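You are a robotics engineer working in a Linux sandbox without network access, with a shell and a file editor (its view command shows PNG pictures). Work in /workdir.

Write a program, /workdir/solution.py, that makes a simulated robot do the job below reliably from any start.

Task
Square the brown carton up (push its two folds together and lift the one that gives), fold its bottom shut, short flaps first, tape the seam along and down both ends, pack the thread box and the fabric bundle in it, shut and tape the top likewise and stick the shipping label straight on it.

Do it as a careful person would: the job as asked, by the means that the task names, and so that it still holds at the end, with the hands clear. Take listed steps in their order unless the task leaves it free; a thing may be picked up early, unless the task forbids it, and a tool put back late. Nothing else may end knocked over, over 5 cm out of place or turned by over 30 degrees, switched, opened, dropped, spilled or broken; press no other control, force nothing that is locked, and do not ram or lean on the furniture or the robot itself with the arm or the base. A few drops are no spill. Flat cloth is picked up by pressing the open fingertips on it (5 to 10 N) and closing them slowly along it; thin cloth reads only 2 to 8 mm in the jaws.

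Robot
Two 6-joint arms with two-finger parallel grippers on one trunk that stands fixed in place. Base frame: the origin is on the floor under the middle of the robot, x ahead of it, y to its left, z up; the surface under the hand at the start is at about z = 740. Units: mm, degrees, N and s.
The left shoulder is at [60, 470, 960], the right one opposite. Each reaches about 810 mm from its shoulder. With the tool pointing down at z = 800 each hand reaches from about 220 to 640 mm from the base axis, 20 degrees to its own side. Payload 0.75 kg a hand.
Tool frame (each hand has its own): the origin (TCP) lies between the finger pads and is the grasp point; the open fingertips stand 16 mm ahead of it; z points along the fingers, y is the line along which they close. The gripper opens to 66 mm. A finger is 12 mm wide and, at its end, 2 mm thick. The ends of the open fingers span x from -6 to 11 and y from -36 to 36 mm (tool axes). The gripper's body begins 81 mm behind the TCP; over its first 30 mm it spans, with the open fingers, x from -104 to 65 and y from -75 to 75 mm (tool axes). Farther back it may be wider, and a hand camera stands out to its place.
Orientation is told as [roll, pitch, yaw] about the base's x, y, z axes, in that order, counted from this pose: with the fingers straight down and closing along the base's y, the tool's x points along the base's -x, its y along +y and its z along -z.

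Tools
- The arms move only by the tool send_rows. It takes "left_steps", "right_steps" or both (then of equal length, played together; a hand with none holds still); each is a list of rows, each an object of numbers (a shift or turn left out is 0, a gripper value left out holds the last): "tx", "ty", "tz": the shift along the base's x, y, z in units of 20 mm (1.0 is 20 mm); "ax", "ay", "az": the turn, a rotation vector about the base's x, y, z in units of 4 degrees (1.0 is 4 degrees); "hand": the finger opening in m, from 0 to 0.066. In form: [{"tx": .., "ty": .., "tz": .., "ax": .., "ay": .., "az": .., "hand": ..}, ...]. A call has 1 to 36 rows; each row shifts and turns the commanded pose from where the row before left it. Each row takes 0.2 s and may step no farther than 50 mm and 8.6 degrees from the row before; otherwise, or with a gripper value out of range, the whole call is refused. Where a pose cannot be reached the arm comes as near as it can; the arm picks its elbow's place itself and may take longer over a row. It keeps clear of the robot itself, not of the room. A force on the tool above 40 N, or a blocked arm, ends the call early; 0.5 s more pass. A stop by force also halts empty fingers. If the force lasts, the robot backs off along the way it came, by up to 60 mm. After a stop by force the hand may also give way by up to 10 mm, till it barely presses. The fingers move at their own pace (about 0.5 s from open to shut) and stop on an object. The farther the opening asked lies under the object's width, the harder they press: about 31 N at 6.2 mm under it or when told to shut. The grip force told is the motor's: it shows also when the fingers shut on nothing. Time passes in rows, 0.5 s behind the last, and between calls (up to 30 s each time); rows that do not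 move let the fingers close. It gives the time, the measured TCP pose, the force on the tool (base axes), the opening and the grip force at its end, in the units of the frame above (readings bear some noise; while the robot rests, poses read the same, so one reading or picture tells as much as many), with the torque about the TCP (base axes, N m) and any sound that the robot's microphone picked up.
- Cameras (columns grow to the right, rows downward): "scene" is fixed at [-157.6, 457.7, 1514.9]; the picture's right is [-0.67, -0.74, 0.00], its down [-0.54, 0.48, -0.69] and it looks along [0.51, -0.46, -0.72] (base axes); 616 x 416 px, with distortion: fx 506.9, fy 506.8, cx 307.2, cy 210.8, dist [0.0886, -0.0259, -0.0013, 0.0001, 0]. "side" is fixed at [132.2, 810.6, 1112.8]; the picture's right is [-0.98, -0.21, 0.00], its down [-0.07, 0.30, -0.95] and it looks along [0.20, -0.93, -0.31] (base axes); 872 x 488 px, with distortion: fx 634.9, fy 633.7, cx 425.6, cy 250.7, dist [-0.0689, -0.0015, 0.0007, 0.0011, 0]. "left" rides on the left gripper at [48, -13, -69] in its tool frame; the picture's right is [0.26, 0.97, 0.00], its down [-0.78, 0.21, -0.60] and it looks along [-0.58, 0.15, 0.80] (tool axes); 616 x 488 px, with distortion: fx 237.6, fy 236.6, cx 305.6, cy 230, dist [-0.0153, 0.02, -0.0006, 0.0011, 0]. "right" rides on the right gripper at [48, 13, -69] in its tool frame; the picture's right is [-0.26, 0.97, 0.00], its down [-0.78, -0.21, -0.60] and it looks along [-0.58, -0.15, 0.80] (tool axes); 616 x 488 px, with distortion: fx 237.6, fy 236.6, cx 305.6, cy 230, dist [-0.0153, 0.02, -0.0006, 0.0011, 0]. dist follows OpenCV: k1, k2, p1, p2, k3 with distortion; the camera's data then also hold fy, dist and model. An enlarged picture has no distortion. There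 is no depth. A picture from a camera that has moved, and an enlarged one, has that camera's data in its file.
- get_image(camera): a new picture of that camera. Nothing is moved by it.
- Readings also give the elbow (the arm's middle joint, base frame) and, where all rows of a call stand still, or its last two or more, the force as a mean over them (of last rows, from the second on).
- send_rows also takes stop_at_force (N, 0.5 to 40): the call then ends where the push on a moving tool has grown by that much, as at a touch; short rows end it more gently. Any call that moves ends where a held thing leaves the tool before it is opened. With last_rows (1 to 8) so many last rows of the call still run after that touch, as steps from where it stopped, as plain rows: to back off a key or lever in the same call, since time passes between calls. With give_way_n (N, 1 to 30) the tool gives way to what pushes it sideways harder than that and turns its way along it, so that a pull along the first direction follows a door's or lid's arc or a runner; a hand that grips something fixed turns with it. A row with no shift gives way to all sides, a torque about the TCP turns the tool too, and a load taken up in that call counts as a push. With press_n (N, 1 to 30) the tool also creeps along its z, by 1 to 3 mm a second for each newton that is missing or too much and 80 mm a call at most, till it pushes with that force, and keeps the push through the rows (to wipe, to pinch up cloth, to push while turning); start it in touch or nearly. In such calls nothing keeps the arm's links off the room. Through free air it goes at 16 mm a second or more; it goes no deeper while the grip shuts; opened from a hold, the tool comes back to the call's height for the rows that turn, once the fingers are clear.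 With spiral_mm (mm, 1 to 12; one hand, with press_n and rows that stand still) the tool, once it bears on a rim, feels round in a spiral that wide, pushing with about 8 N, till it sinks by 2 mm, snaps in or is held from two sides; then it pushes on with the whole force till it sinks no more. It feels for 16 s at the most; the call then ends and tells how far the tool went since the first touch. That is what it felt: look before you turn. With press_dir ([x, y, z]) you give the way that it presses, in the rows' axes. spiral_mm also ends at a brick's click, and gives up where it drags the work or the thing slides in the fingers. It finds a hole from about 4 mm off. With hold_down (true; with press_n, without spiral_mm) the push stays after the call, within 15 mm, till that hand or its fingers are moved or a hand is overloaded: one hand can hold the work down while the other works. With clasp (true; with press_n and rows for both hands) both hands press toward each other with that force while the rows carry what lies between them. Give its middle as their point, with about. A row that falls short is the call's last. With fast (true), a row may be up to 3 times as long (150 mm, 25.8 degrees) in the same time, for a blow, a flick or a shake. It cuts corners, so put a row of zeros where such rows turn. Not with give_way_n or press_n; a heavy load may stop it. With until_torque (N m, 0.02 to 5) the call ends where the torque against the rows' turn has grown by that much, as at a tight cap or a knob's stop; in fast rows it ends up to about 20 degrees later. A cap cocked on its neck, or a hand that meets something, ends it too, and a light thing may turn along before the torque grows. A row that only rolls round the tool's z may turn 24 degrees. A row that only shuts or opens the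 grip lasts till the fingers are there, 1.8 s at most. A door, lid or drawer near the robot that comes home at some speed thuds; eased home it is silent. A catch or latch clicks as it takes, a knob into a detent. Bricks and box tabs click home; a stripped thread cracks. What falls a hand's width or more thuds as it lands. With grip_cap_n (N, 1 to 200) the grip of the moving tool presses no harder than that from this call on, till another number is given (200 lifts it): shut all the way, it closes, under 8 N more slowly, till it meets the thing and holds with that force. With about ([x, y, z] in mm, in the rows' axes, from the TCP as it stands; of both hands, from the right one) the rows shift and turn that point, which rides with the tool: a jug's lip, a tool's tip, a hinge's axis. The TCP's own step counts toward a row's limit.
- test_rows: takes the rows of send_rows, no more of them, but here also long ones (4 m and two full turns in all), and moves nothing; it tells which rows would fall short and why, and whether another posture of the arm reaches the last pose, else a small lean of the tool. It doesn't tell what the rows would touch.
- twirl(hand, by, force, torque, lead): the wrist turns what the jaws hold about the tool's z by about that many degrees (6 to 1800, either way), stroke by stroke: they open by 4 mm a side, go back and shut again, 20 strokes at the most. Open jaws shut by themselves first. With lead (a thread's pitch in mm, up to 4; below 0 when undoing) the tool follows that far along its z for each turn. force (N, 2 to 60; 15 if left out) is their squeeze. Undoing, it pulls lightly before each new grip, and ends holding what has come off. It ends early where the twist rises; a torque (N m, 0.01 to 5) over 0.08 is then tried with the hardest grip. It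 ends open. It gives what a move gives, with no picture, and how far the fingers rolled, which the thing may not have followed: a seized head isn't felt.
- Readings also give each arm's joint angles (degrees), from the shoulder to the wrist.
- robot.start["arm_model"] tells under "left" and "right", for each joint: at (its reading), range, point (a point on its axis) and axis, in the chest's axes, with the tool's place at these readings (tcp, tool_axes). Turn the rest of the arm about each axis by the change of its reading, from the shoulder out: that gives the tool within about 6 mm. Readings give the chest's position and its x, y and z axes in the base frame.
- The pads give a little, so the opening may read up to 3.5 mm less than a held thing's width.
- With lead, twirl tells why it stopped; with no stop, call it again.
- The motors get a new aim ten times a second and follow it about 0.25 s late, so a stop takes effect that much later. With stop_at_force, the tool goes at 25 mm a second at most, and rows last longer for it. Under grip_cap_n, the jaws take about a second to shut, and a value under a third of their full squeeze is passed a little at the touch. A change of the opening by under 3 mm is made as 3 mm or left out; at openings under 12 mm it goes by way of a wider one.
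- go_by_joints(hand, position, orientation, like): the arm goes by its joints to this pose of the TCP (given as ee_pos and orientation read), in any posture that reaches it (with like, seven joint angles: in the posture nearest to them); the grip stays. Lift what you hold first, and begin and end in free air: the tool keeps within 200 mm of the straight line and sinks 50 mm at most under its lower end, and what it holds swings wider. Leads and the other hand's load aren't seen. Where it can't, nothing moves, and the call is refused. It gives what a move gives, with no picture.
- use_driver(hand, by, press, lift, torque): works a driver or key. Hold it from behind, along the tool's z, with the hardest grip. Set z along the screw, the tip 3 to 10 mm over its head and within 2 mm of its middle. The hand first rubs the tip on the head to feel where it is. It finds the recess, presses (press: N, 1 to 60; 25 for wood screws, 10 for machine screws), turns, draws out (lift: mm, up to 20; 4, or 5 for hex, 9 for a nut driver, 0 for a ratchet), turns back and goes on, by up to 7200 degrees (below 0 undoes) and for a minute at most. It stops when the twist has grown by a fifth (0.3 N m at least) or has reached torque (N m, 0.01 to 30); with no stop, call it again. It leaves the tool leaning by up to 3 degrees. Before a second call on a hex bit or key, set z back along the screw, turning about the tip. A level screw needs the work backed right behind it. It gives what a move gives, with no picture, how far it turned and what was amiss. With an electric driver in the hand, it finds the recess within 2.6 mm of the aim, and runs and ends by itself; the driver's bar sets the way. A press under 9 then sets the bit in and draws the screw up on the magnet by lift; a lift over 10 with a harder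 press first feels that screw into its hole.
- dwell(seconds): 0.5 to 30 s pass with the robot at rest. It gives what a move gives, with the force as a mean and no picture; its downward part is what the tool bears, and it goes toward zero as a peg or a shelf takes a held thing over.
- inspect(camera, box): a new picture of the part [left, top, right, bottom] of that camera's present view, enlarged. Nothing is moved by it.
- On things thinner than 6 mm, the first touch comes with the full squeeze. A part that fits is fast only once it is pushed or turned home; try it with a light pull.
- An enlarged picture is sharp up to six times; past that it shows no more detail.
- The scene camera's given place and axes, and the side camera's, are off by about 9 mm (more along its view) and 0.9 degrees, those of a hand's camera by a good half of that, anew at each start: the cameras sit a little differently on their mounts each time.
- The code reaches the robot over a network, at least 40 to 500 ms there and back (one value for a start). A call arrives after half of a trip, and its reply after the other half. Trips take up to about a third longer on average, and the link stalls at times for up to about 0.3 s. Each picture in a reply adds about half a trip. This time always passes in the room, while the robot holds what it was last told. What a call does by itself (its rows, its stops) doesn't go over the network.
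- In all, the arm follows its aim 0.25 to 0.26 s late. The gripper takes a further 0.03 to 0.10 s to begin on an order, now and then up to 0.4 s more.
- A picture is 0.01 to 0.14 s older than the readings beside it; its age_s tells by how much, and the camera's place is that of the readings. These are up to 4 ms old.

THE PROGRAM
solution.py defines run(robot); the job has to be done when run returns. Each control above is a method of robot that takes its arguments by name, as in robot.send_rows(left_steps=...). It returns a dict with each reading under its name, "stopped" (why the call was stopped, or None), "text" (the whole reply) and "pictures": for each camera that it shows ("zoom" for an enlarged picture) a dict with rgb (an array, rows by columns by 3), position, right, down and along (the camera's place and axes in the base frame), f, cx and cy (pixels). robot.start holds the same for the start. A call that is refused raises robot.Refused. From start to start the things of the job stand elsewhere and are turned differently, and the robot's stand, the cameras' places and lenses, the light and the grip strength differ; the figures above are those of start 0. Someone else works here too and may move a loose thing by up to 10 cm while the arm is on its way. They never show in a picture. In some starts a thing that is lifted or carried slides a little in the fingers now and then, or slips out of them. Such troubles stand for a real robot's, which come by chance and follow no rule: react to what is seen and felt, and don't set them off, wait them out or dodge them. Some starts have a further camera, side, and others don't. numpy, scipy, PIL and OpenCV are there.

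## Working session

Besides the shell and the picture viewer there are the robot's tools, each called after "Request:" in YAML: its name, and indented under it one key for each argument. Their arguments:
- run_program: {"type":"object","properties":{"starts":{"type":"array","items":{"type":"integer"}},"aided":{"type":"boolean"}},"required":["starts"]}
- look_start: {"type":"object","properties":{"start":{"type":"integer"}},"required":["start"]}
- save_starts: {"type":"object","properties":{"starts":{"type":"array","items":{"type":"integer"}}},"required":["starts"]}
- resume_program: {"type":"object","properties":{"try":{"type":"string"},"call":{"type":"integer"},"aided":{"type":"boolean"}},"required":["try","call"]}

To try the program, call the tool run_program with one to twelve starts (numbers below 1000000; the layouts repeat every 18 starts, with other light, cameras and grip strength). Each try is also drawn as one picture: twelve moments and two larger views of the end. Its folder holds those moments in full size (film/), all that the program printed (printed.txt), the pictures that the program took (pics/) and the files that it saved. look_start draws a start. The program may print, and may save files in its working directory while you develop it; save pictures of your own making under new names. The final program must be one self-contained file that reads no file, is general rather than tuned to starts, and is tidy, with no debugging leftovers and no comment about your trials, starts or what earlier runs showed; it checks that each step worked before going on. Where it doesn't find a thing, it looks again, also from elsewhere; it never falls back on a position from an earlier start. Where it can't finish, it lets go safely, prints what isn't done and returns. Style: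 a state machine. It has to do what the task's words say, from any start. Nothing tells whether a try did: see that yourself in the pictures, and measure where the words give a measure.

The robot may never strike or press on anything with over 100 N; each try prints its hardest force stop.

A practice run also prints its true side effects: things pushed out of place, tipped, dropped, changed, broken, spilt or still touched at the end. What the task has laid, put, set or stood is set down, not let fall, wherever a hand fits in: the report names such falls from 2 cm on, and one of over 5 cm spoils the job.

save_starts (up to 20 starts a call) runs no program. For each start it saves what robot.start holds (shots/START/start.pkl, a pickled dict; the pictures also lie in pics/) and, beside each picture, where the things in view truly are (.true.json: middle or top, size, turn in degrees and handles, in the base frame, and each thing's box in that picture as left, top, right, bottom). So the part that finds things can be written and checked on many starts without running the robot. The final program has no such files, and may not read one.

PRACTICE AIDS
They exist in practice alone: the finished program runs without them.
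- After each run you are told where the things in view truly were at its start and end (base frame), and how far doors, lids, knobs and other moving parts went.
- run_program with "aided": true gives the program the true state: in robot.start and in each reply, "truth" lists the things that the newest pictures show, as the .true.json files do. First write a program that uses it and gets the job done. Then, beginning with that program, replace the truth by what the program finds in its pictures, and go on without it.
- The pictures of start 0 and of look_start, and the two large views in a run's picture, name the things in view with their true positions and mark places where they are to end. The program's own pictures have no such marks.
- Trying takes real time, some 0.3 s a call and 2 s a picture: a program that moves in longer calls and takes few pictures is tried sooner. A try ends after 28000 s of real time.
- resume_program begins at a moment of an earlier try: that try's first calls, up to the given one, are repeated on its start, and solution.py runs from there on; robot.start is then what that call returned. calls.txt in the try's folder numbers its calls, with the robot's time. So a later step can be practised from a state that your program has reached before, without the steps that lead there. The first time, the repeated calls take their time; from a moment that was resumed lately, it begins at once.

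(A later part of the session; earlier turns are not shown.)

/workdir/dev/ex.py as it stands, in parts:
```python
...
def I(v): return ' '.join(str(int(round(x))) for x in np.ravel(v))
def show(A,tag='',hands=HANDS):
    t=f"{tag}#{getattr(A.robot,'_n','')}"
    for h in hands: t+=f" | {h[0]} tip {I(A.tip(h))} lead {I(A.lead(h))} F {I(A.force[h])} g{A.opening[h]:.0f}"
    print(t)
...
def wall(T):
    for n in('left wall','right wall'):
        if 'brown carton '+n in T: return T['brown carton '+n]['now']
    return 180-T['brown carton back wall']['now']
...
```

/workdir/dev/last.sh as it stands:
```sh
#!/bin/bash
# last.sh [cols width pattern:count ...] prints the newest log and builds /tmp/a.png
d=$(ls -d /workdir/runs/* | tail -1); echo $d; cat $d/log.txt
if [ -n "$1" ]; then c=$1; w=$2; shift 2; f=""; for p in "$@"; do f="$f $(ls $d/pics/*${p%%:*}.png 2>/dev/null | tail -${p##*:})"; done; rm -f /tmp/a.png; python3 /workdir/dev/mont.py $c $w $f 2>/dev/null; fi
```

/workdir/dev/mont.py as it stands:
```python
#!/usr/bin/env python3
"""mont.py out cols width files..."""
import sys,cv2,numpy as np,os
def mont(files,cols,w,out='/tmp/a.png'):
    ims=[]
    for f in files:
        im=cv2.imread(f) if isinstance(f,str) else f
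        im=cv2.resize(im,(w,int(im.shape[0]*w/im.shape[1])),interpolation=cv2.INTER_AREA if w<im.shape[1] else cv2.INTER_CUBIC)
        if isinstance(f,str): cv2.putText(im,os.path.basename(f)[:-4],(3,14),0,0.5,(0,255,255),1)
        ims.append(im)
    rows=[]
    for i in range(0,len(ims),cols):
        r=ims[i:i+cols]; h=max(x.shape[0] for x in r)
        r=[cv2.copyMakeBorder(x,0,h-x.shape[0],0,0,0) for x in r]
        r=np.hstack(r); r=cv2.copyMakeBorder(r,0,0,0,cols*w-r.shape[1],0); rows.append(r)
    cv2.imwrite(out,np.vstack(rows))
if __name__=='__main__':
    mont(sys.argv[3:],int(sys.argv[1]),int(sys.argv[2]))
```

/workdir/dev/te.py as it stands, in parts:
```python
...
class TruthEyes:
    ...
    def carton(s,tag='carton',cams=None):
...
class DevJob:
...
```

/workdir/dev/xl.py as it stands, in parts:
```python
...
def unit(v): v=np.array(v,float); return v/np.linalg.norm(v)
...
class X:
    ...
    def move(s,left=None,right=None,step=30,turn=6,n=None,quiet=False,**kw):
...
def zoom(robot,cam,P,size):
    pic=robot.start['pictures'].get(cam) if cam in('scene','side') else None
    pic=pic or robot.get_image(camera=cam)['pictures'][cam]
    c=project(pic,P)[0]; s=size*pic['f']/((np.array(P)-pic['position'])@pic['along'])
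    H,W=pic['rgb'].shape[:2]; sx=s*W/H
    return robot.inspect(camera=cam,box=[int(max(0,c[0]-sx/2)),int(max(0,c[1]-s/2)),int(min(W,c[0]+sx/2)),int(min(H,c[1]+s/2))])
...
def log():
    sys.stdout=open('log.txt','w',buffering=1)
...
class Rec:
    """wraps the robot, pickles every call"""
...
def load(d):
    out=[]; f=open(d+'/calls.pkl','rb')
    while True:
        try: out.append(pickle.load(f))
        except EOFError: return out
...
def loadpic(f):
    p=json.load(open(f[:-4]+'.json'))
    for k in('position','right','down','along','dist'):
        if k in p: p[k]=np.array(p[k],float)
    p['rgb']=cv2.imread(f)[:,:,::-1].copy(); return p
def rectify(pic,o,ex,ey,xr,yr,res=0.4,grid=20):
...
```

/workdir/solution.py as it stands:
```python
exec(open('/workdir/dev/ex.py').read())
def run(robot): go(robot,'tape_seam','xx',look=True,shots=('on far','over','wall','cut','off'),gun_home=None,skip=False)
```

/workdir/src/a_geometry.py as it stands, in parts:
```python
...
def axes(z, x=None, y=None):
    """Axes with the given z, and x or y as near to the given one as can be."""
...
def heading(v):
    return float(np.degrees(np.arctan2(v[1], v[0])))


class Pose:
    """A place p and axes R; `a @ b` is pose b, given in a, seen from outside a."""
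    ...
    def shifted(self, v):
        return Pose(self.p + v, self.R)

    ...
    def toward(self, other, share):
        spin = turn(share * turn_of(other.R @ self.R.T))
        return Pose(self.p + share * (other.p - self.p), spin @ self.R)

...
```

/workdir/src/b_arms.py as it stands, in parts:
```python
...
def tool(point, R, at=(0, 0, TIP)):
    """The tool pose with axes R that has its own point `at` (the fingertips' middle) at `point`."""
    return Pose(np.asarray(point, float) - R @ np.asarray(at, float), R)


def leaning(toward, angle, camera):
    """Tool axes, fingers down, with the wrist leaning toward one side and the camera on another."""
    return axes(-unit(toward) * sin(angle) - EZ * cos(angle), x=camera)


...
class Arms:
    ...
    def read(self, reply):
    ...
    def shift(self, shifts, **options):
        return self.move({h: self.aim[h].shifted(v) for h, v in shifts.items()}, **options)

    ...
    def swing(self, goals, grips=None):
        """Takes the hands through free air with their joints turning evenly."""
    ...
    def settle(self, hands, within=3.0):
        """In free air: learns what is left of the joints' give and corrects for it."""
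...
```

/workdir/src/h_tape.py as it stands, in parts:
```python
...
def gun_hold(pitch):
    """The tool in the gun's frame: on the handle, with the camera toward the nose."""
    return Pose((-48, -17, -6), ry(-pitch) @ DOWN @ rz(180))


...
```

Request:
resume_program:
  try: "044_start0"
  call: 139
  aided: true

```text
start 0: the program ran to its end; ended at 250 s after 60 calls; force stops 0; side effects: mo carton back bottom is still touched; mo gun is still touched; picture: runs/045_start0/film.png
truly, at the start (base frame, mm): brown carton middle [345.0, 10.0, 742.0], turned -90.0 degrees; thread box middle [261.0, 295.0, 762.0], turned -78.0 degrees; brown carton inside top [300.0, 10.0, 818.0], turned -90.0 degrees; fabric bundle middle [465.0, -490.0, 759.0], turned 2.0 degrees; shipping label middle [485.0, 275.0, 815.0], turned -90.0 degrees; label feeder middle [511.0, 275.0, 777.0], turned -90.0 degrees; brown carton back wall middle [345.0, -140.0, 751.0], turned to 178.0 degrees (shut 90.0, open 0.0); brown carton back bottom flap middle [256.0, -140.0, 751.0], turned to 0.0 degrees (shut 90.0, open 0.0); brown carton back top flap middle [434.0, -140.0, 751.0], turned to 0.0 degrees (shut 90.0, open 0.0); brown carton left top flap middle [430.0, 40.0, 748.0], turned to 0.0 degrees (shut 90.0, open 0.0); brown carton front bottom flap middle [256.0, 10.0, 742.0], turned to 0.0 degrees (shut 90.0, open 0.0); brown carton left wall middle [345.0, 40.0, 748.0], turned to 2.0 degrees (shut 90.0, open 0.0); brown carton front top flap middle [434.0, 10.0, 742.0], turned to 0.0 degrees (shut 90.0, open 0.0); brown carton left bottom flap middle [260.0, 40.0, 748.0], turned to 0.0 degrees (shut 90.0, open 0.0); red tape gun middle [374.0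, -366.0, 769.0], turned 10.0 degrees; leaflet middle [704.0, -65.0, 873.0], turned -90.0 degrees
truly, at the end (base frame, mm): brown carton middle [387.0, -107.0, 866.0], turned -25.0 degrees; thread box middle [261.0, 295.0, 762.0], turned -78.0 degrees; brown carton inside top [418.0, -37.0, 911.0], turned -25.0 degrees; fabric bundle middle [465.0, -490.0, 759.0], turned 2.0 degrees; shipping label middle [485.0, 275.0, 815.0], turned -90.0 degrees; brown carton back bottom flap middle [434.0, -1.0, 917.0], turned to 90.2 degrees (shut 90.0, open 0.0); brown carton back wall middle [450.0, 33.0, 866.0], turned to 89.8 degrees (shut 90.0, open 0.0); red tape gun middle [293.0, 17.0, 1013.0], turned -54.0 degrees; brown carton right bottom flap middle [481.0, -65.0, 913.0], turned to 89.9 degrees (shut 90.0, open 0.0); brown carton left bottom flap middle [356.0, -8.0, 913.0], turned to 89.9 degrees (shut 90.0, open 0.0); brown carton front bottom flap middle [402.0, -72.0, 917.0], turned to 89.8 degrees (shut 90.0, open 0.0); brown carton right wall middle [515.0, -81.0, 866.0], turned to 90.2 degrees (shut 90.0, open 0.0); brown carton left wall middle [321.0, 8.0, 866.0], turned to 90.2 degrees (shut 90.0, open 0.0); brown carton back top flap middle [450.0, 32.0, 778.0], turned to 1.4 degrees (shut 90.0, open 0.0); brown carton right top flap middle [515.0, -81.0, 782.0], turned to 0.0 degrees (shut 90.0, open 0.0); brown carton left top flap middle [321.0, 8.0, 781.0], turned to 0.0 degrees (shut 90.0, open 0.0)
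truly, parts that move: brown carton back wall turns from 90 (shut) to 0 (open) degrees: 178 at the start, 89.8 to 178 on the way, 89.8 at the end; brown carton back bottom flap turns from 90 (shut) to 0 (open) degrees: 0 at the start, 0 to 90.2 on the way, 90.2 at the end; brown carton back top flap turns from 90 (shut) to 0 (open) degrees: 0 at the start, 0 to 2.9 on the way, 1.4 at the end; brown carton left top flap turns from 90 (shut) to 0 (open) degrees: 0 at the start, 0 to 0 on the way, 0 at the end; brown carton front bottom flap turns from 90 (shut) to 0 (open) degrees: 0 at the start, 0 to 90 on the way, 89.8 at the end; brown carton left wall turns from 90 (shut) to 0 (open) degrees: 2 at the start, 2 to 90.2 on the way, 90.2 at the end; brown carton front top flap turns from 90 (shut) to 0 (open) degrees: 0 at the start, 0 to 1.5 on the way, 1.5 at the end; brown carton left bottom flap turns from 90 (shut) to 0 (open) degrees: 0 at the start, 0 to 89.9 on the way, 89.9 at the end
```

```bash
/workdir/dev/last.sh 3 560 zoom:9 | grep -v '^     gun'
```

```text
/workdir/runs/045_start0
aim restored 0.2
== tape_seam # 0
   T carton 420 -36 916 yaw -25 tilt 0 far=90 left=89 near=90 right=90 wall 87
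ready#7 | l tip 355 -12 920 lead -2 1 -9 F 0 0 8 g66 | r tip 588 -88 1060 lead 1 1 -1 F -2 -1 -13 g22
   T  420 -36 916 yaw -25 tilt 0 far=90 left=89 near=90 right=90 wall 87
       roller in H 140 -3 -48
on far#10 | l tip 355 -12 920 lead -2 1 -9 F 0 0 9 g66 | r tip 568 -80 1059 lead -4 4 -1 F 28 15 4 g22
   T  420 -36 916 yaw -25 tilt 0 far=90 left=89 near=90 right=90 wall 87
       roller in H 121 -3 -48
far top#15 | l tip 355 -12 920 lead -2 1 -9 F 0 0 9 g66 | r tip 567 -81 1102 lead -2 5 -3 F -24 -15 -16 g22
   T  420 -36 916 yaw -25 tilt 0 far=90 left=89 near=90 right=90 wall 87
       roller in H 120 -6 -7
  !! 18 ['heardrip']
over#18 | l tip 355 -12 920 lead -2 1 -8 F -1 0 9 g66 | r tip 525 -60 1120 lead -1 4 -10 F 23 15 10 g22
   T  417 -35 916 yaw -25 tilt 0 far=90 left=90 near=90 right=90 wall 90
       roller in H 78 1 11
  !! 23 ['heardsnap, rip']
mid#23 | l tip 355 -12 920 lead -2 1 -8 F 0 0 8 g66 | r tip 448 -24 1121 lead -2 3 -10 F 16 15 9 g22
   T  417 -35 916 yaw -25 tilt 0 far=90 left=90 near=90 right=90 wall 90
       roller in H 1 1 11
side#30 | l tip 444 12 926 lead -1 3 -19 F 5 -4 15 g66 | r tip 446 -25 1122 lead 0 3 -10 F 8 6 0 g22
   T  417 -35 916 yaw -25 tilt 0 far=90 left=90 near=90 right=90 wall 90
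       roller in H 1 1 11
  !! 33 ['heardsnap, rip']
edge#33 | l tip 443 11 925 lead 0 4 -19 F 2 -1 16 g66 | r tip 262 60 1103 lead 0 3 -8 F -1 -14 -7 g22
   T  417 -35 916 yaw -25 tilt 0 far=90 left=90 near=90 right=90 wall 90
       roller in H -98 -2 11
  !! 36 ['heardrip']
wall#36 | l tip 443 11 925 lead 0 4 -19 F 1 0 13 g66 | r tip 204 90 1062 lead 21 -8 -45 F -12 15 23 g22
   T  417 -36 916 yaw -25 tilt 0 far=90 left=90 near=90 right=90 wall 90
       roller in H -118 3 1
  !! 41 ['heardsnap']
cut#41 | l tip 443 11 925 lead 0 4 -19 F 2 0 13 g66 | r tip 252 65 1041 lead 5 0 -3 F -2 14 -4 g22
   T  418 -37 916 yaw -25 tilt 0 far=90 left=90 near=90 right=90 wall 90
       roller in H -131 -18 -56
cut#46 | l tip 443 11 925 lead 0 4 -19 F 1 -1 15 g66 | r tip 279 53 1057 lead 9 -1 -8 F -2 10 -2 g22
   T  418 -37 916 yaw -25 tilt 0 far=90 left=90 near=90 right=90 wall 90
       roller in H -142 -14 -51
cut#51 | l tip 443 11 925 lead 0 4 -19 F 1 0 14 g66 | r tip 310 39 1068 lead 9 -2 -17 F -6 0 -5 g22
   T  418 -37 916 yaw -25 tilt 0 far=90 left=90 near=90 right=90 wall 90
       roller in H -147 -7 -41
off#56 | l tip 443 11 925 lead 0 4 -19 F 1 0 13 g66 | r tip 283 51 1057 lead 0 3 -6 F -3 -12 -8 g22
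   T  418 -37 916 yaw -25 tilt 0 far=90 left=90 near=90 right=90 wall 90
       roller in H -171 -12 -53
```

View /tmp/a.png

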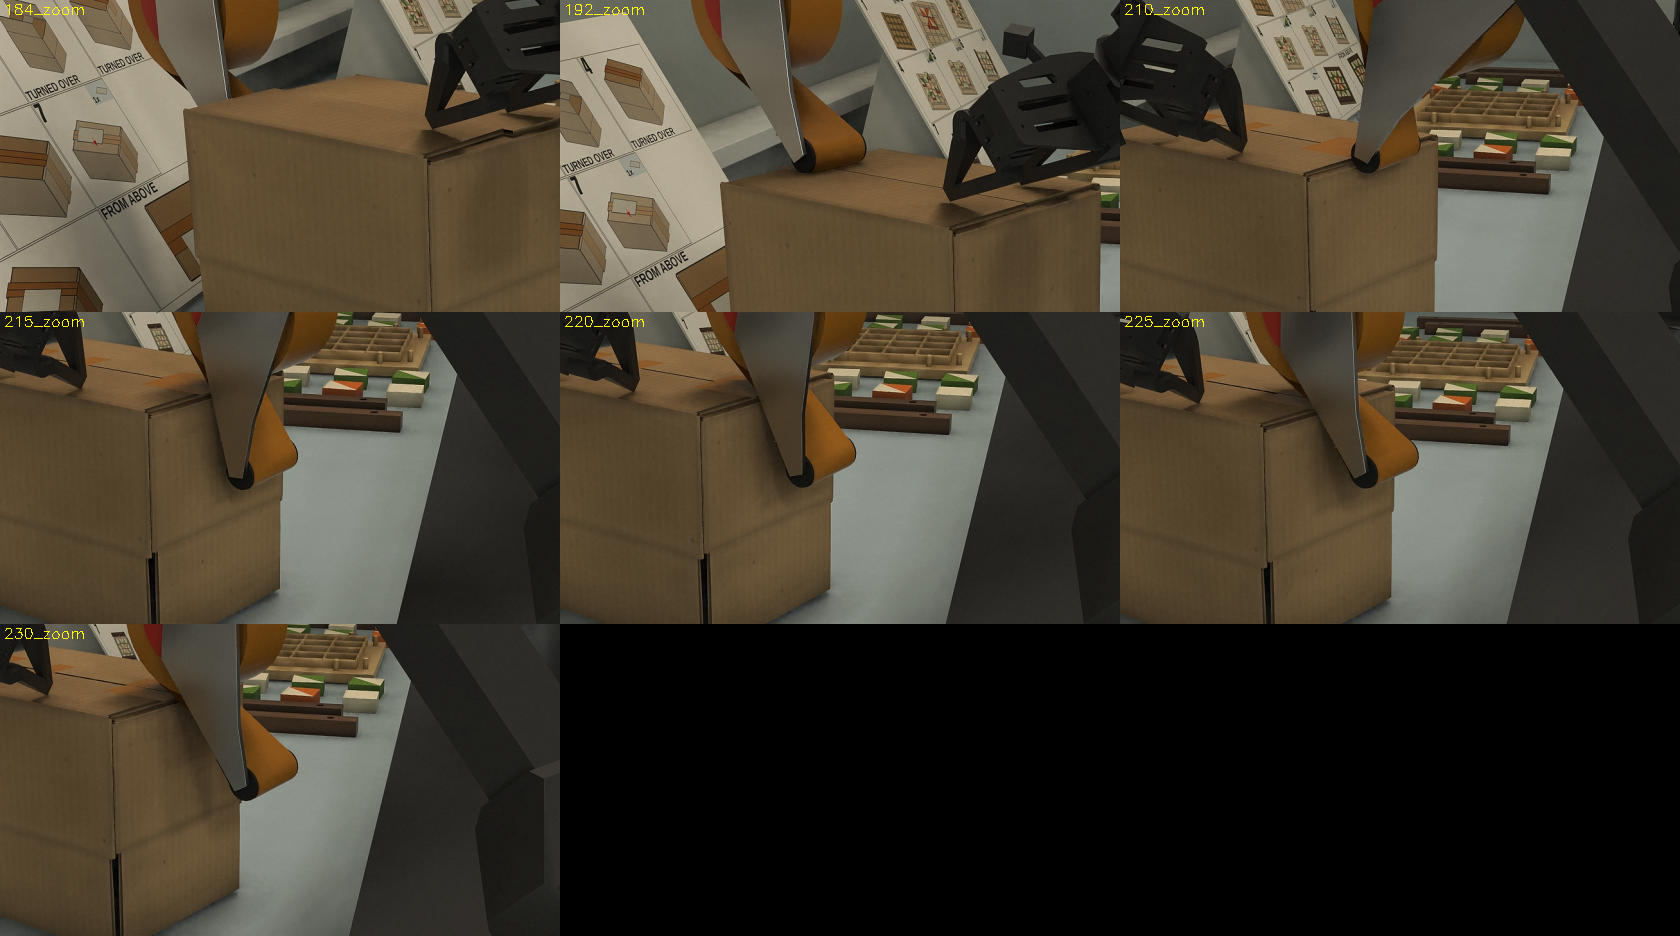

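```bash
cd /workdir; ls runs/045_start0/film | tail -5; python3 - <<'E'
import sys; sys.path.insert(0,'dev')
import xl,cv2,numpy as np,glob
f=sorted(glob.glob('runs/045_start0/pics/*_scene.png'))[-1]; g=sorted(glob.glob('runs/045_start0/pics/*_side.png'))
c,s=np.cos(np.radians(-25)),np.sin(np.radians(-25))
ims=[xl.rectify(xl.loadpic(x),(418,-37,920),(c,s,0),(-s,c,0),(-150,150),(-90,90),0.4,0) for x in(f,g[-1])]
cv2.imwrite('/tmp/a.png',np.hstack(ims))
for n,kw,o in xl.load('runs/045_start0'):
    if o.get('heard'): print(o['t'],o['text'][o['text'].find('heard')-20:][:200].replace('\n',' | '))
E
```

```text
07_237s.png
08_244s.png
09_246s.png
10_250s.png
11_250s.png
216.3 -0.0001, 0.0, 1.0]] | heard: rip
219.7 -0.0001, 0.0, 1.0]] | heard: snap, rip
236.6 -0.0002, 0.0, 1.0]] | heard: snap, rip
241.3 0007, 0.0002, 1.0]] | heard: rip
243.5 -0.0002, 0.0, 1.0]] | heard: snap
```

View /tmp/a.png

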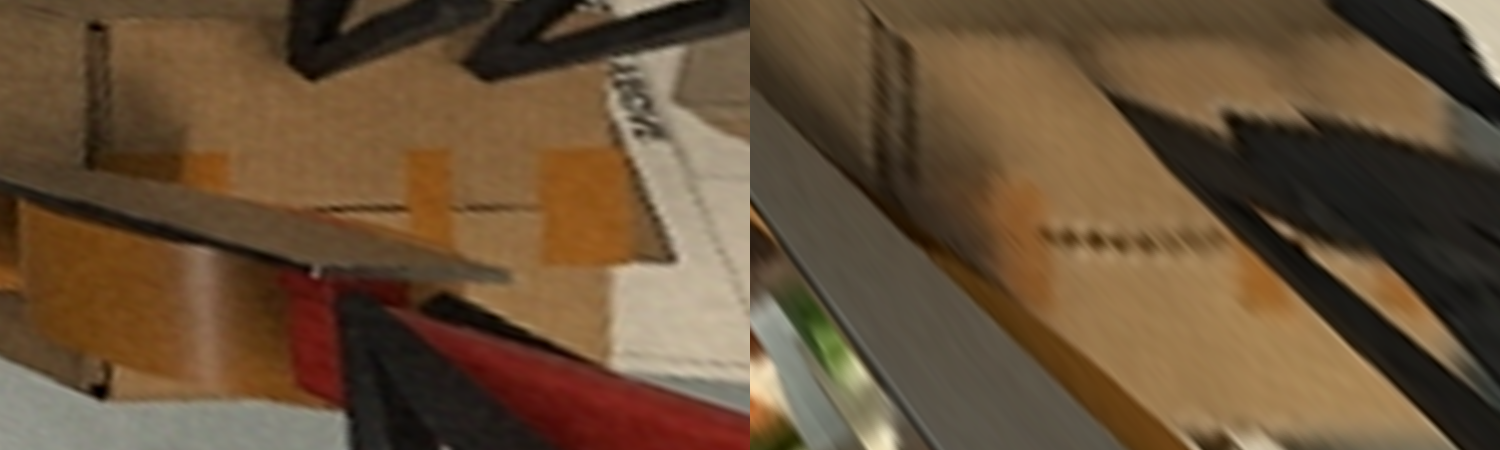

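```bash
cd /workdir; ls runs/*/pics/*right.png | head -40 | tr '\n' ' '; ls pics dev | tr '\n' ' '; cat runs/039_start0/log.txt | cut -c1-150; grep -l -i "blade\|gun" runs/00*/solution.py runs/01*/solution.py
```

```text
runs/002_start0/pics/000_right.png runs/003_start0/pics/000_right.png runs/003_start0/pics/005_right.png runs/004_start0/pics/000_right.png runs/004_start0/pics/002_right.png runs/004_start0/pics/007_right.png runs/005_start0/pics/000_right.png runs/006_start0/pics/000_right.png runs/008_start0/pics/020_right.png runs/010_start0/pics/000_right.png runs/010_start0/pics/002_right.png runs/010_start0/pics/006_right.png runs/010_start0/pics/009_right.png runs/010_start0/pics/013_right.png runs/010_start0/pics/016_right.png runs/010_start0/pics/020_right.png runs/010_start0/pics/023_right.png runs/011_start0/pics/000_right.png runs/011_start0/pics/002_right.png runs/011_start0/pics/006_right.png runs/011_start0/pics/009_right.png runs/011_start0/pics/013_right.png runs/016_start0/pics/000_right.png runs/016_start0/pics/054_right.png runs/016_start0/pics/061_right.png runs/016_start0/pics/064_right.png runs/016_start0/pics/066_right.png runs/016_start0/pics/074_right.png runs/016_start0/pics/077_right.png runs/016_start0/pics/079_right.png runs/016_start0/pics/087_right.png runs/016_start0/pics/089_right.png runs/016_start0/pics/091_right.png runs/016_start0/pics/099_right.png runs/016_start0/pics/101_right.png runs/016_start18/pics/000_right.png runs/016_start18/pics/054_right.png runs/016_start18/pics/061_right.png runs/016_start18/pics/064_right.png runs/016_start18/pics/066_right.png dev: __pycache__ aims.pkl aims2.pkl ex.py fit0.py fit1.py hand.py kin.py last.sh mont.py te.py xl.py  pics:    T start c 418 -40 866 x -100 7 0 z 0 0 -100 kbf=90 kw=91 fbf=90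 ftf=4 lbf=90 lw=89 rbf=90
     gun  roller 522 -392 769 x 99 16 0 z 0 0 100 tilt 0 tcp in gun -42 -18 -5 alpha 6 twist -1
up#4 | r tip 332 -391 972 lead 4 2 16 F 1 0 -12 g22
   T  c 418 -40 866 x -100 7 0 z 0 0 -100 kbf=90 kw=91 fbf=90 ftf=4 lbf=90 lw=89 rbf=90 rw=89
     gun  roller 494 -399 884 x 81 13 -57 z 56 10 82 tilt 35 tcp in gun -48 -17 -6 alpha 37 twist 0
above#14 | l tip 357 -37 919 lead 0 0 0 F 0 -1 20 g66 | r tip 493 -33 1159 lead -6 -4 27 F 14 10 5 g22
   T  c 418 -40 866 x -100 7 0 z 0 0 -100 kbf=90 kw=91 fbf=90 ftf=4 lbf=90 lw=89 rbf=90 rw=89
     gun  roller 502 -48 975 x 23 1 -97 z -6 -100 -3 tilt 91 tcp in gun -49 -17 -7 alpha 37 twist -1
   T  c 418 -40 866 x -100 7 0 z 0 0 -100 kbf=90 kw=91 fbf=90 ftf=4 lbf=90 lw=89 rbf=90 rw=89
     gun  roller 507 -49 960 x 25 -4 -97 z -7 -100 2 tilt 89 tcp in gun -49 -18 -6 alpha 36 twist -1
  !! 25 ['heardrip']
down#25 | l tip 357 -37 919 lead 0 0 0 F 0 -1 20 g66 | r tip 492 -22 1113 lead 0 -2 -5 F 12 8 17 g22
   T  c 418 -36 866 x -100 7 0 z 0 0 -100 kbf=90 ktf=3 kw=91 fbf=90 lbf=90 lw=89 rbf=90 rw=89
     gun  roller 508 -44 930 x 27 -3 -96 z -8 -100 0 tilt 90 tcp in gun -48 -18 -6 alpha 35 twist -1
  !! 30 ['heardrip, rip']
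rolled#30 | l tip 357 -37 919 lead 0 0 0 F -1 0 19 g66 | r tip 439 -21 1111 lead -6 1 -3 F 14 8 14 g22
   T  c 418 -38 866 x -100 7 0 z 0 0 -100 kbf=90 ktf=2 kw=91 fbf=90 lbf=90 lw=89 rbf=90 rw=89
     gun  roller 463 -43 930 x 32 -3 -95 z -7 -100 1 tilt 89 tcp in gun -48 -17 -6 alpha 35 twist 0
['brown carton', 'thread box', 'brown carton inside', 'fabric bundle', 'shipping label', 'brown carton left bottom flap', 'brown carton left wall', 'r
runs/003_start0/solution.py
runs/010_start0/solution.py
runs/011_start0/solution.py
runs/012_start0/solution.py
runs/013_start0/solution.py
runs/014_start0/solution.py
runs/015_start0/solution.py
```

```bash
cd /workdir; ls runs/003_start0/pics | tr '\n' ' '; python3 dev/mont.py 2 800 runs/003_start0/pics/005_right.png $(ls runs/003_start0/pics/*zoom.png | head -3)
```

```text
000_left.json 000_left.png 000_right.json 000_right.png 000_scene.json 000_scene.png 000_side.json 000_side.png 005_right.json 005_right.png 006_left.json 006_left.png 007_side.json 007_side.png 008_zoom.json 008_zoom.png 009_zoom.json 009_zoom.png 
```

View /tmp/a.png

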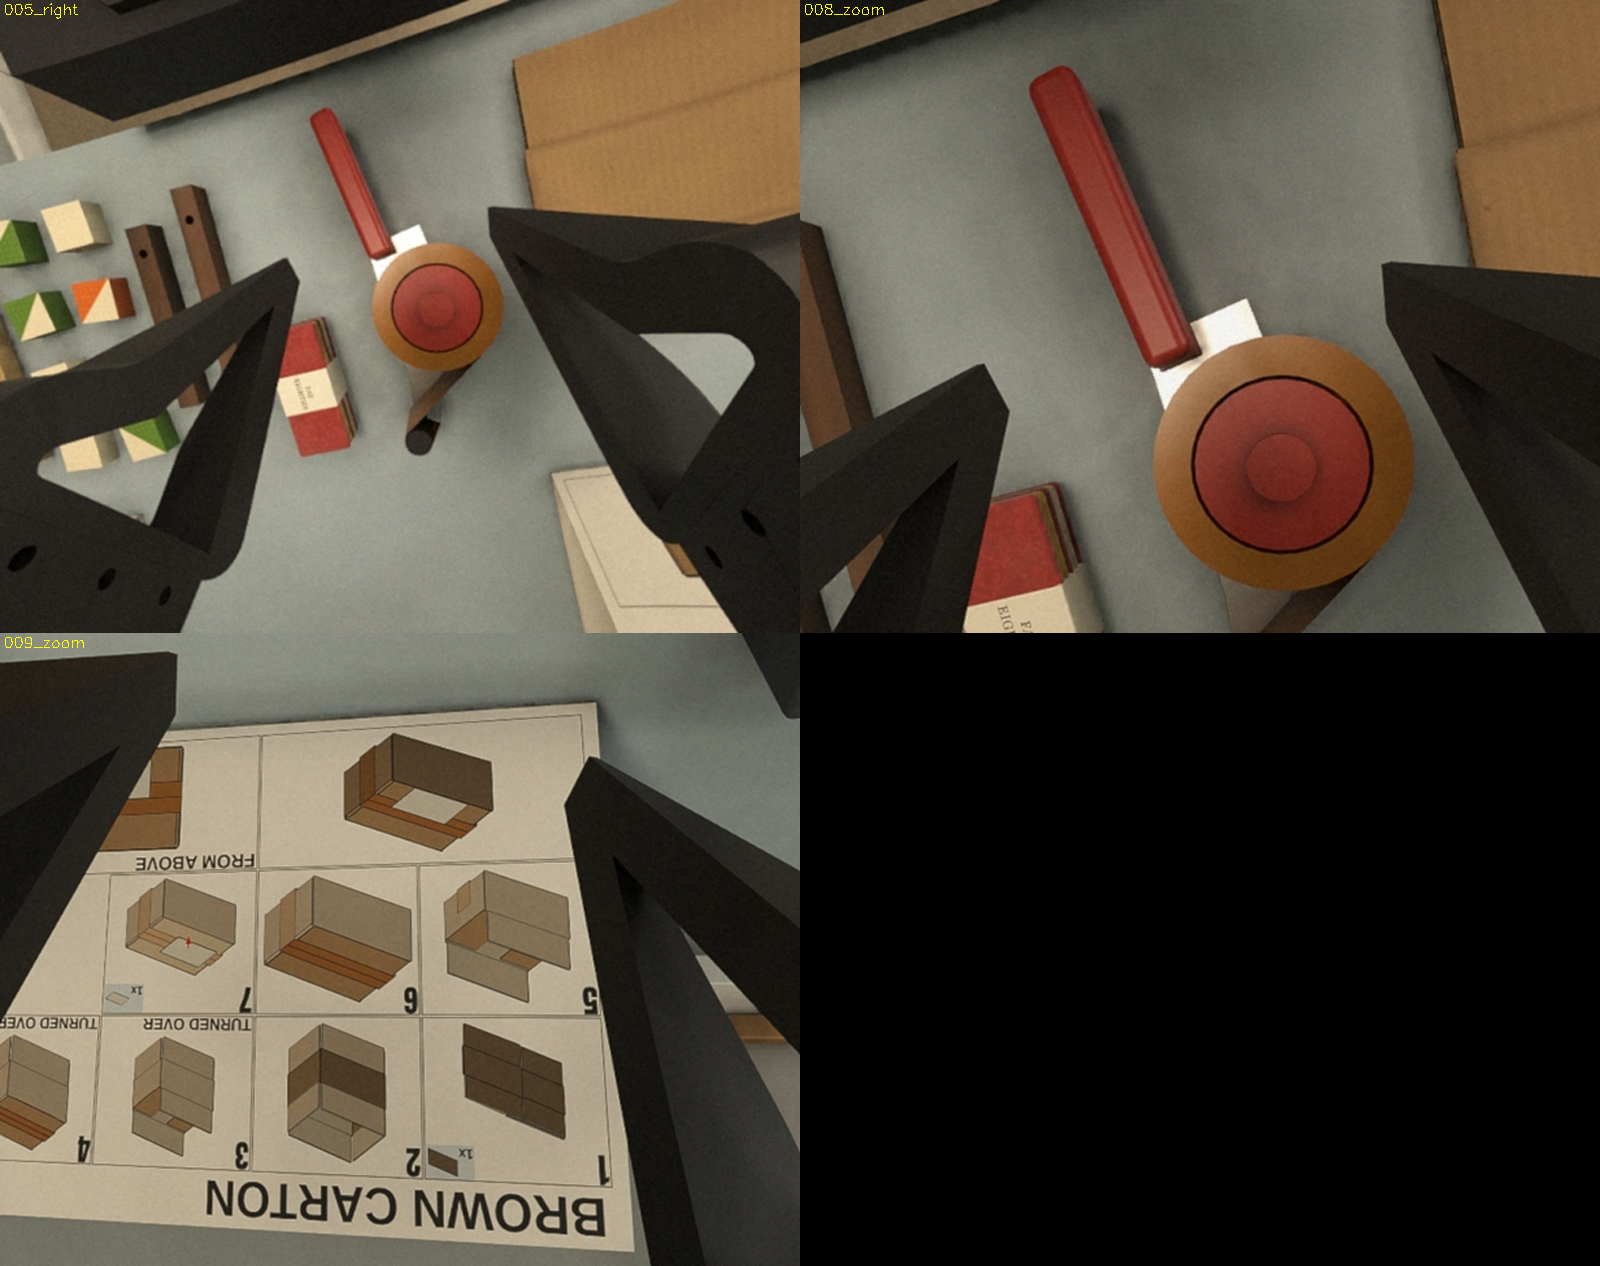

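```bash
cd /workdir
cat > dev/gx.py <<'E'
exec(open('/workdir/dev/ex.py').read())
class GX:
    def __init__(s,robot):
        log(); s.robot=Rec(robot); s.job=DevJob(s.robot); s.A=s.job.arms; s.box,_=s.job.eyes.carton(); s.hold=Pose((-54,-18,-13),gun_hold(48).R)
    def P(s,x,z,t,y=0): return s.box@Pose((x,y,z+CARD),ry(t)@NOSE_DOWN)@Pose(-ROLLER)@s.hold
    def where(s,tag=''):
        T=s.job.eyes.T(('side',)); t=T.get('red tape gun'); h=s.A.reply.get('heard') or ''
        if not t: T=s.job.eyes.T(('scene',)); t=T.get('red tape gun')
        if not t: print(tag,'nogun',h); return
        c=vec(*t['centre']); d=c-vec(*t['handles'][0]); R=axes(unit(np.cross(d,-s.A.at['right'].R[:,1])),x=d)@rz(-heading((88,17))); G=s.box.inv()@Pose(c,R)
        print(f'{tag}#{s.robot._n} roller',I(G(ROLLER)-(0,0,CARD)),'psi',I(heading((-G.R[2,0],-G.R[0,0]))),'side',I(np.degrees(np.arcsin(G.R[1,0]))),'F',I(s.box.R.T@s.A.force['right']),h)
    def go(s,*pts,step=6,spin=3,tag='',look=True,**k):
        ok=s.A.move({'right':[s.P(*p) for p in pts]},step=step,spin=spin,**k)
        if look: s.where(f'{tag}{pts[-1]}')
        return ok
    def shot(s,p,size=220,cam='side'): zoom(s.robot,cam,s.box(p),size)
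_R=Rec.__getattr__
E
sed -i "s/ or 'sound' in k or 'heard' in k\]\n            if w/X/" dev/xl.py
cat > solution.py <<'E'
exec(open('/workdir/dev/gx.py').read())
def run(robot):
    g=GX(robot)
    g.go((142,30,-15),(95,30,-15),step=15); g.go((95,6,-15),step=5)
    g.go((60,6,-15),step=8); g.go((20,6,-15),step=15); g.shot((60,0,0),260,'scene')
    x=20
    for t in(-10,-6,-3,0,3,6,10,15):
        x-=3; g.go((x,6,t))
        if 'snap' in g.A.sounds: break
    g.shot((20,0,10),140); g.go((x,50,t),step=10); g.go((x,60,t,-70),step=20); g.shot((60,0,0),260,'scene')
E
```

```text
(no output)
```

Request:
resume_program:
  try: "045_start0"
  call: 146
  aided: true

```text
start 0: the program ran to its end; ended at 231 s after 36 calls; force stops 1, the hardest at 40 N; side effects: mo carton back bottom is still touched; mo carton front bottom is still touched; mo gun is still touched; picture: runs/046_start0/film.png
truly, at the start (base frame, mm): brown carton middle [345.0, 10.0, 742.0], turned -90.0 degrees; thread box middle [261.0, 295.0, 762.0], turned -78.0 degrees; brown carton inside top [300.0, 10.0, 818.0], turned -90.0 degrees; fabric bundle middle [465.0, -490.0, 759.0], turned 2.0 degrees; shipping label middle [485.0, 275.0, 815.0], turned -90.0 degrees; label feeder middle [511.0, 275.0, 777.0], turned -90.0 degrees; brown carton back wall middle [345.0, -140.0, 751.0], turned to 178.0 degrees (shut 90.0, open 0.0); brown carton back bottom flap middle [256.0, -140.0, 751.0], turned to 0.0 degrees (shut 90.0, open 0.0); brown carton back top flap middle [434.0, -140.0, 751.0], turned to 0.0 degrees (shut 90.0, open 0.0); brown carton left top flap middle [430.0, 40.0, 748.0], turned to 0.0 degrees (shut 90.0, open 0.0); brown carton front bottom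 flap middle [256.0, 10.0, 742.0], turned to 0.0 degrees (shut 90.0, open 0.0); brown carton left wall middle [345.0, 40.0, 748.0], turned to 2.0 degrees (shut 90.0, open 0.0); brown carton front top flap middle [434.0, 10.0, 742.0], turned to 0.0 degrees (shut 90.0, open 0.0); brown carton left bottom flap middle [260.0, 40.0, 748.0], turned to 0.0 degrees (shut 90.0, open 0.0); red tape gun middle [374.0, -366.0, 769.0], turned 10.0 degrees; leaflet middle [704.0, -65.0, 873.0], turned -90.0 degrees
truly, at the end (base frame, mm): brown carton middle [385.0, -105.0, 866.0], turned -25.0 degrees; thread box middle [261.0, 295.0, 762.0], turned -78.0 degrees; brown carton inside top [417.0, -35.0, 911.0], turned -25.0 degrees; fabric bundle middle [465.0, -490.0, 759.0], turned 2.0 degrees; shipping label middle [485.0, 275.0, 815.0], turned -90.0 degrees; brown carton left bottom flap middle [357.0, -9.0, 913.0], turned to 89.6 degrees (shut 90.0, open 0.0); brown carton left wall middle [323.0, 8.0, 866.0], turned to 87.5 degrees (shut 90.0, open 0.0); red tape gun middle [496.0, -83.0, 1067.0], turned 167.0 degrees; brown carton front bottom flap middle [401.0, -70.0, 918.0], turned to 88.0 degrees (shut 90.0, open 0.0); brown carton back bottom flap middle [439.0, -2.0, 919.0], turned to 87.6 degrees (shut 90.0, open 0.0); brown carton back wall middle [454.0, 32.0, 866.0], turned to 92.5 degrees (shut 90.0, open 0.0); brown carton right bottom flap middle [483.0, -63.0, 913.0], turned to 89.6 degrees (shut 90.0, open 0.0); brown carton left top flap middle [323.0, 8.0, 781.0], turned to 0.0 degrees (shut 90.0, open 0.0); brown carton front top flap middle [385.0, -104.0, 778.0], turned to 1.7 degrees (shut 90.0, open 0.0); brown carton back top flap middle [454.0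, 31.0, 778.0], turned to 2.4 degrees (shut 90.0, open 0.0); brown carton right wall middle [517.0, -80.0, 866.0], turned to 87.5 degrees (shut 90.0, open 0.0)
truly, parts that move: brown carton back wall turns from 90 (shut) to 0 (open) degrees: 178 at the start, 92.5 to 178 on the way, 92.5 at the end; brown carton back bottom flap turns from 90 (shut) to 0 (open) degrees: 0 at the start, 0 to 89.6 on the way, 87.6 at the end; brown carton back top flap turns from 90 (shut) to 0 (open) degrees: 0 at the start, 0 to 2.8 on the way, 2.4 at the end; brown carton left top flap turns from 90 (shut) to 0 (open) degrees: 0 at the start, 0 to 0 on the way, 0 at the end; brown carton front bottom flap turns from 90 (shut) to 0 (open) degrees: 0 at the start, 0 to 90 on the way, 88 at the end; brown carton left wall turns from 90 (shut) to 0 (open) degrees: 2 at the start, 2 to 87.5 on the way, 87.5 at the end; brown carton front top flap turns from 90 (shut) to 0 (open) degrees: 0 at the start, 0 to 1.7 on the way, 1.7 at the end; brown carton left bottom flap turns from 90 (shut) to 0 (open) degrees: 0 at the start, 0 to 89.7 on the way, 89.6 at the end
```

```bash
/workdir/dev/last.sh 3 560 zoom:3 | grep -v '!!.*heard'
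```

```text
/workdir/runs/046_start0
aim restored 1.3
   T carton 420 -36 916 yaw -25 tilt 0 far=90 left=89 near=90 right=90 wall 87
(95, 30, -15)#4 roller 95 -2 30 psi -14 side -1 F 11 23 8 
(95, 6, -15)#6 roller 94 0 11 psi -14 side 0 F 10 22 8 
(60, 6, -15)#8 roller 61 0 11 psi -14 side 0 F 8 21 6 
(20, 6, -15)#10 roller 21 0 11 psi -14 side 0 F 6 20 6 
(17, 6, -10)#14 roller 15 -4 11 psi -9 side 0 F -5 -15 -11 
(14, 6, -6)#16 roller 16 -3 11 psi -6 side 0 F -7 -18 -14 
(11, 6, -3)#18 roller 12 -3 11 psi -3 side 0 F -9 -18 -13 
(8, 6, 0)#20 roller 10 -3 12 psi 0 side 0 F -10 -17 -14 
(5, 6, 3)#22 roller 5 -1 12 psi 4 side 0 F -10 -18 -13 
(2, 6, 6)#24 roller 4 -3 12 psi 6 side 0 F -11 -19 -14 
(-1, 6, 10)#26 roller 3 -3 12 psi 10 side 0 F -11 -19 -15 
(-4, 6, 15)#28 roller -1 -1 12 psi 15 side 0 F -13 -21 -15 
(-4, 50, 15)#32 roller 2 -3 53 psi 15 side 0 F -11 -17 -15 
  !! 33 ['stopped in row 3 (right hand): the force on the tool passed its limit at 40 N (the reading']
(-4, 60, 15, -70)#34 roller -2 -17 27 psi 17 side -3 F -13 -20 -16 
```

View /tmp/a.png

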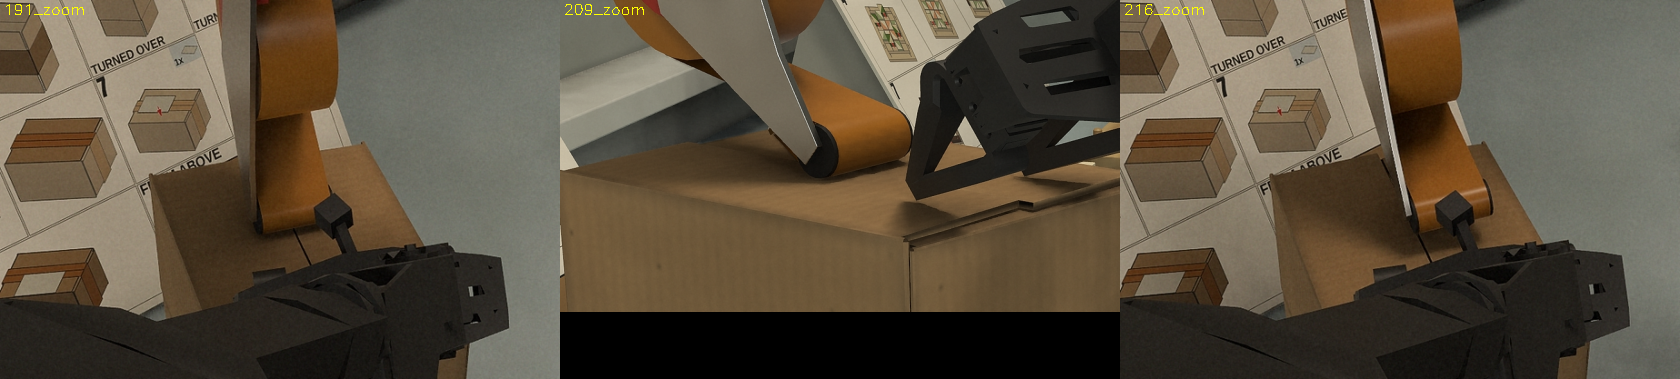

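```bash
cd /workdir; cat > solution.py <<'E'
exec(open('/workdir/dev/gx.py').read())
def run(robot):
    g=GX(robot)
    g.go((142,30,-15),(95,30,-15),step=15,look=False)
    for z in(6,2,-2,-6): g.go((95,z,-15),step=5)
    g.go((70,-6,-15),step=8); g.go((40,-6,-15),step=15)
    x=40
    for t in(-10,-5,0,5,10,15):
        x-=7; g.go((x,-6,t),step=4)
        if 'snap' in g.A.sounds: break
    g.shot((20,0,10),140); g.go((x,20,-10),step=5); g.go((x,50,-15),step=5); g.shot((20,0,10),200); g.shot((60,0,0),260,'scene')
E
```

```text
(no output)
```

Request:
resume_program:
  try: "045_start0"
  call: 146
  aided: true

```text
start 0: the program ran to its end; ended at 235 s after 37 calls; force stops 0; side effects: mo carton back bottom is still touched; mo carton front bottom is still touched; mo gun is still touched; picture: runs/047_start0/film.png
truly, at the start (base frame, mm): brown carton middle [345.0, 10.0, 742.0], turned -90.0 degrees; thread box middle [261.0, 295.0, 762.0], turned -78.0 degrees; brown carton inside top [300.0, 10.0, 818.0], turned -90.0 degrees; fabric bundle middle [465.0, -490.0, 759.0], turned 2.0 degrees; shipping label middle [485.0, 275.0, 815.0], turned -90.0 degrees; label feeder middle [511.0, 275.0, 777.0], turned -90.0 degrees; brown carton back wall middle [345.0, -140.0, 751.0], turned to 178.0 degrees (shut 90.0, open 0.0); brown carton back bottom flap middle [256.0, -140.0, 751.0], turned to 0.0 degrees (shut 90.0, open 0.0); brown carton back top flap middle [434.0, -140.0, 751.0], turned to 0.0 degrees (shut 90.0, open 0.0); brown carton left top flap middle [430.0, 40.0, 748.0], turned to 0.0 degrees (shut 90.0, open 0.0); brown carton front bottom flap middle [256.0, 10.0, 742.0], turned to 0.0 degrees (shut 90.0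, open 0.0); brown carton left wall middle [345.0, 40.0, 748.0], turned to 2.0 degrees (shut 90.0, open 0.0); brown carton front top flap middle [434.0, 10.0, 742.0], turned to 0.0 degrees (shut 90.0, open 0.0); brown carton left bottom flap middle [260.0, 40.0, 748.0], turned to 0.0 degrees (shut 90.0, open 0.0); red tape gun middle [374.0, -366.0, 769.0], turned 10.0 degrees; leaflet middle [704.0, -65.0, 873.0], turned -90.0 degrees
truly, at the end (base frame, mm): brown carton middle [385.0, -104.0, 866.0], turned -25.0 degrees; thread box middle [261.0, 295.0, 762.0], turned -78.0 degrees; brown carton inside top [417.0, -35.0, 911.0], turned -25.0 degrees; fabric bundle middle [465.0, -490.0, 759.0], turned 2.0 degrees; shipping label middle [485.0, 275.0, 815.0], turned -90.0 degrees; brown carton left bottom flap middle [357.0, -9.0, 913.0], turned to 90.0 degrees (shut 90.0, open 0.0); brown carton left wall middle [323.0, 9.0, 866.0], turned to 87.4 degrees (shut 90.0, open 0.0); red tape gun middle [429.0, -43.0, 1124.0], turned -31.0 degrees; brown carton front bottom flap middle [401.0, -70.0, 917.0], turned to 90.3 degrees (shut 90.0, open 0.0); brown carton back bottom flap middle [439.0, -2.0, 917.0], turned to 90.1 degrees (shut 90.0, open 0.0); brown carton back wall middle [455.0, 33.0, 866.0], turned to 92.6 degrees (shut 90.0, open 0.0); brown carton right bottom flap middle [483.0, -63.0, 913.0], turned to 90.0 degrees (shut 90.0, open 0.0); brown carton left top flap middle [323.0, 9.0, 781.0], turned to 0.0 degrees (shut 90.0, open 0.0); brown carton front top flap middle [386.0, -103.0, 778.0], turned to 1.5 degrees (shut 90.0, open 0.0); brown carton back top flap middle [454.0, 31.0, 778.0], turned to 2.6 degrees (shut 90.0, open 0.0); brown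 carton right wall middle [517.0, -80.0, 866.0], turned to 87.4 degrees (shut 90.0, open 0.0)
truly, parts that move: brown carton back wall turns from 90 (shut) to 0 (open) degrees: 178 at the start, 92.6 to 178 on the way, 92.6 at the end; brown carton back bottom flap turns from 90 (shut) to 0 (open) degrees: 0 at the start, 0 to 90.1 on the way, 90.1 at the end; brown carton back top flap turns from 90 (shut) to 0 (open) degrees: 0 at the start, 0 to 2.7 on the way, 2.6 at the end; brown carton left top flap turns from 90 (shut) to 0 (open) degrees: 0 at the start, 0 to 0 on the way, 0 at the end; brown carton front bottom flap turns from 90 (shut) to 0 (open) degrees: 0 at the start, 0 to 90.3 on the way, 90.3 at the end; brown carton left wall turns from 90 (shut) to 0 (open) degrees: 2 at the start, 2 to 87.4 on the way, 87.4 at the end; brown carton front top flap turns from 90 (shut) to 0 (open) degrees: 0 at the start, 0 to 1.5 on the way, 1.5 at the end; brown carton left bottom flap turns from 90 (shut) to 0 (open) degrees: 0 at the start, 0 to 90 on the way, 90 at the end
```

```bash
/workdir/dev/last.sh 3 560 zoom:3 | grep -v '!!.*heard'
```

```text
/workdir/runs/047_start0
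aim restored 1.3
   T carton 420 -36 916 yaw -25 tilt 0 far=90 left=89 near=90 right=90 wall 87
(95, 6, -15)#5 roller 94 0 11 psi -14 side 0 F 8 19 5 
(95, 2, -15)#7 roller 93 -1 11 psi -14 side 0 F 9 20 8 
(95, -2, -15)#9 roller 95 2 11 psi -15 side 1 F 9 19 8 rip
(95, -6, -15)#11 roller 94 1 10 psi -15 side 1 F 8 18 10 
(70, -6, -15)#13 roller 75 1 10 psi -15 side 1 F 8 18 9 rip
(40, -6, -15)#15 roller 46 -1 10 psi -15 side 1 F 7 18 9 rip
(33, -6, -10)#17 roller 37 -3 11 psi -10 side 0 F -6 -15 -7 
(26, -6, -5)#19 roller 27 -2 11 psi -4 side 0 F -6 -15 -6 rip
(19, -6, 0)#21 roller 21 0 11 psi 0 side 1 F -7 -16 -6 
(12, -6, 5)#23 roller 12 -1 11 psi 6 side 1 F -9 -16 -7 rip
(5, -6, 10)#25 roller 5 -2 11 psi 10 side 0 F -10 -17 -6 
(-2, -6, 15)#27 roller -3 -1 12 psi 16 side 1 F -10 -15 -6 
(-2, 20, -10)#31 roller -3 -5 22 psi -9 side -2 F 7 22 6 rip
(-2, 50, -15)#33 roller -6 -8 54 psi -13 side -2 F 0 -3 -13 
```

View /tmp/a.png

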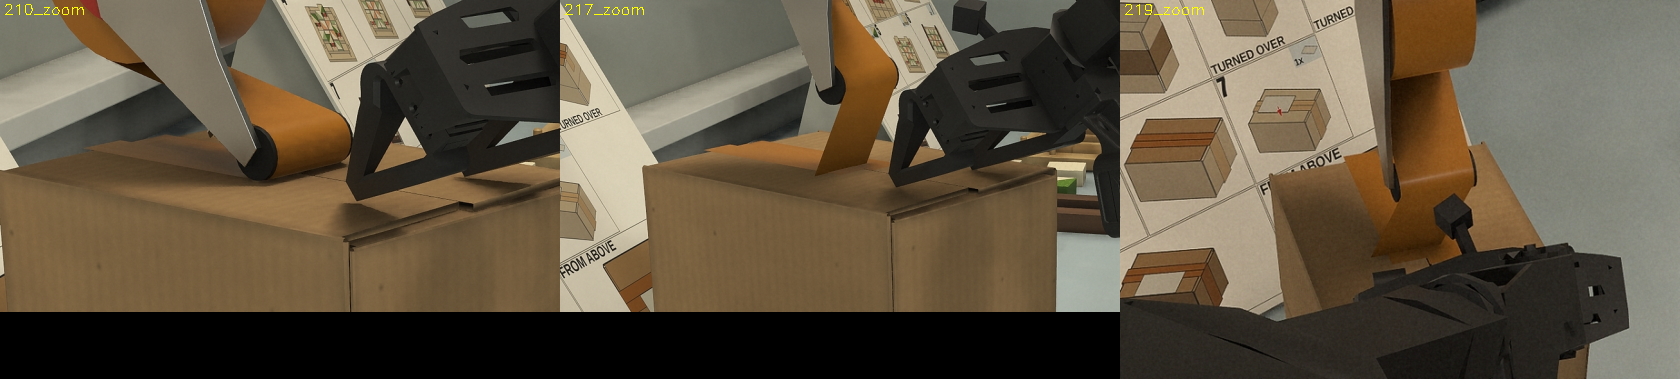

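```bash
cd /workdir
cat > solution.py <<'E'
exec(open('/workdir/dev/gx.py').read())
def run(robot):
    g=GX(robot); A=g.A; box=g.box
    A.shift({'left':(0,0,-10)},step=5); show(A,'',['left'])
    g.go((140,-45,0),look=False)
    for x in(113,108,104,100):
        g.go((x,-45,0),step=5)
        if 'rip' in A.sounds: break
    x-=3
    g.go((x,-30,0),step=5); g.go((x,-14,0),step=5); g.job.eyes.carton()
    g.go((116,-4,-3),(115,8,-6),(100,9,-10),step=5); g.go((98,-7,-12),step=5)
    g.go((0,-7,-15),step=10)
    side = box @ tool((0, 56, CARD), leaning(EY, 50, EY)); arms=A
    arms.shift({"left": box.R @ (-30, 20, 55)}, step=12)
    arms.swing({"left": Pose(box((-80, 130, 80)), arms.aim["left"].toward(side, 0.5).R)})
    arms.swing({"left": side.shifted(box.R @ (0, 25, 45))})
    arms.move({"left": side.shifted(20 * EZ)}); arms.settle(["left"]); arms.move({"left": side.shifted(-20 * EZ)}, step=8); show(A,'',['left'])
    g.go((-100,-7,-35),step=8); g.go((-104,6,-40),(-124,6,-45),step=5); g.go((-124,-18,-45),step=5); g.shot((-110,0,-10),160)
    g.go((-110,-20,-45),step=5); g.go((-102,-22,-45),step=5); g.go((-102,-55,-45),step=5); g.shot((-110,0,-20),160); g.job.eyes.carton()
    for p in[(-122,-55,-45),(-126,-58,-35),(-130,-60,-25),(-134,-62,-15),(-150,-80,-15)]:
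        g.go(p,step=5)
        if 'snap' in A.sounds: break
    g.shot((-110,0,-20),160)
    A.shift({'right':box.R@(-50,0,20)},step=10); A.shift({'right':box.R@(0,-120,100)},step=15); g.shot((0,0,-20),350); g.shot((0,0,-20),330,'scene')
E
```

```text
(no output)
```

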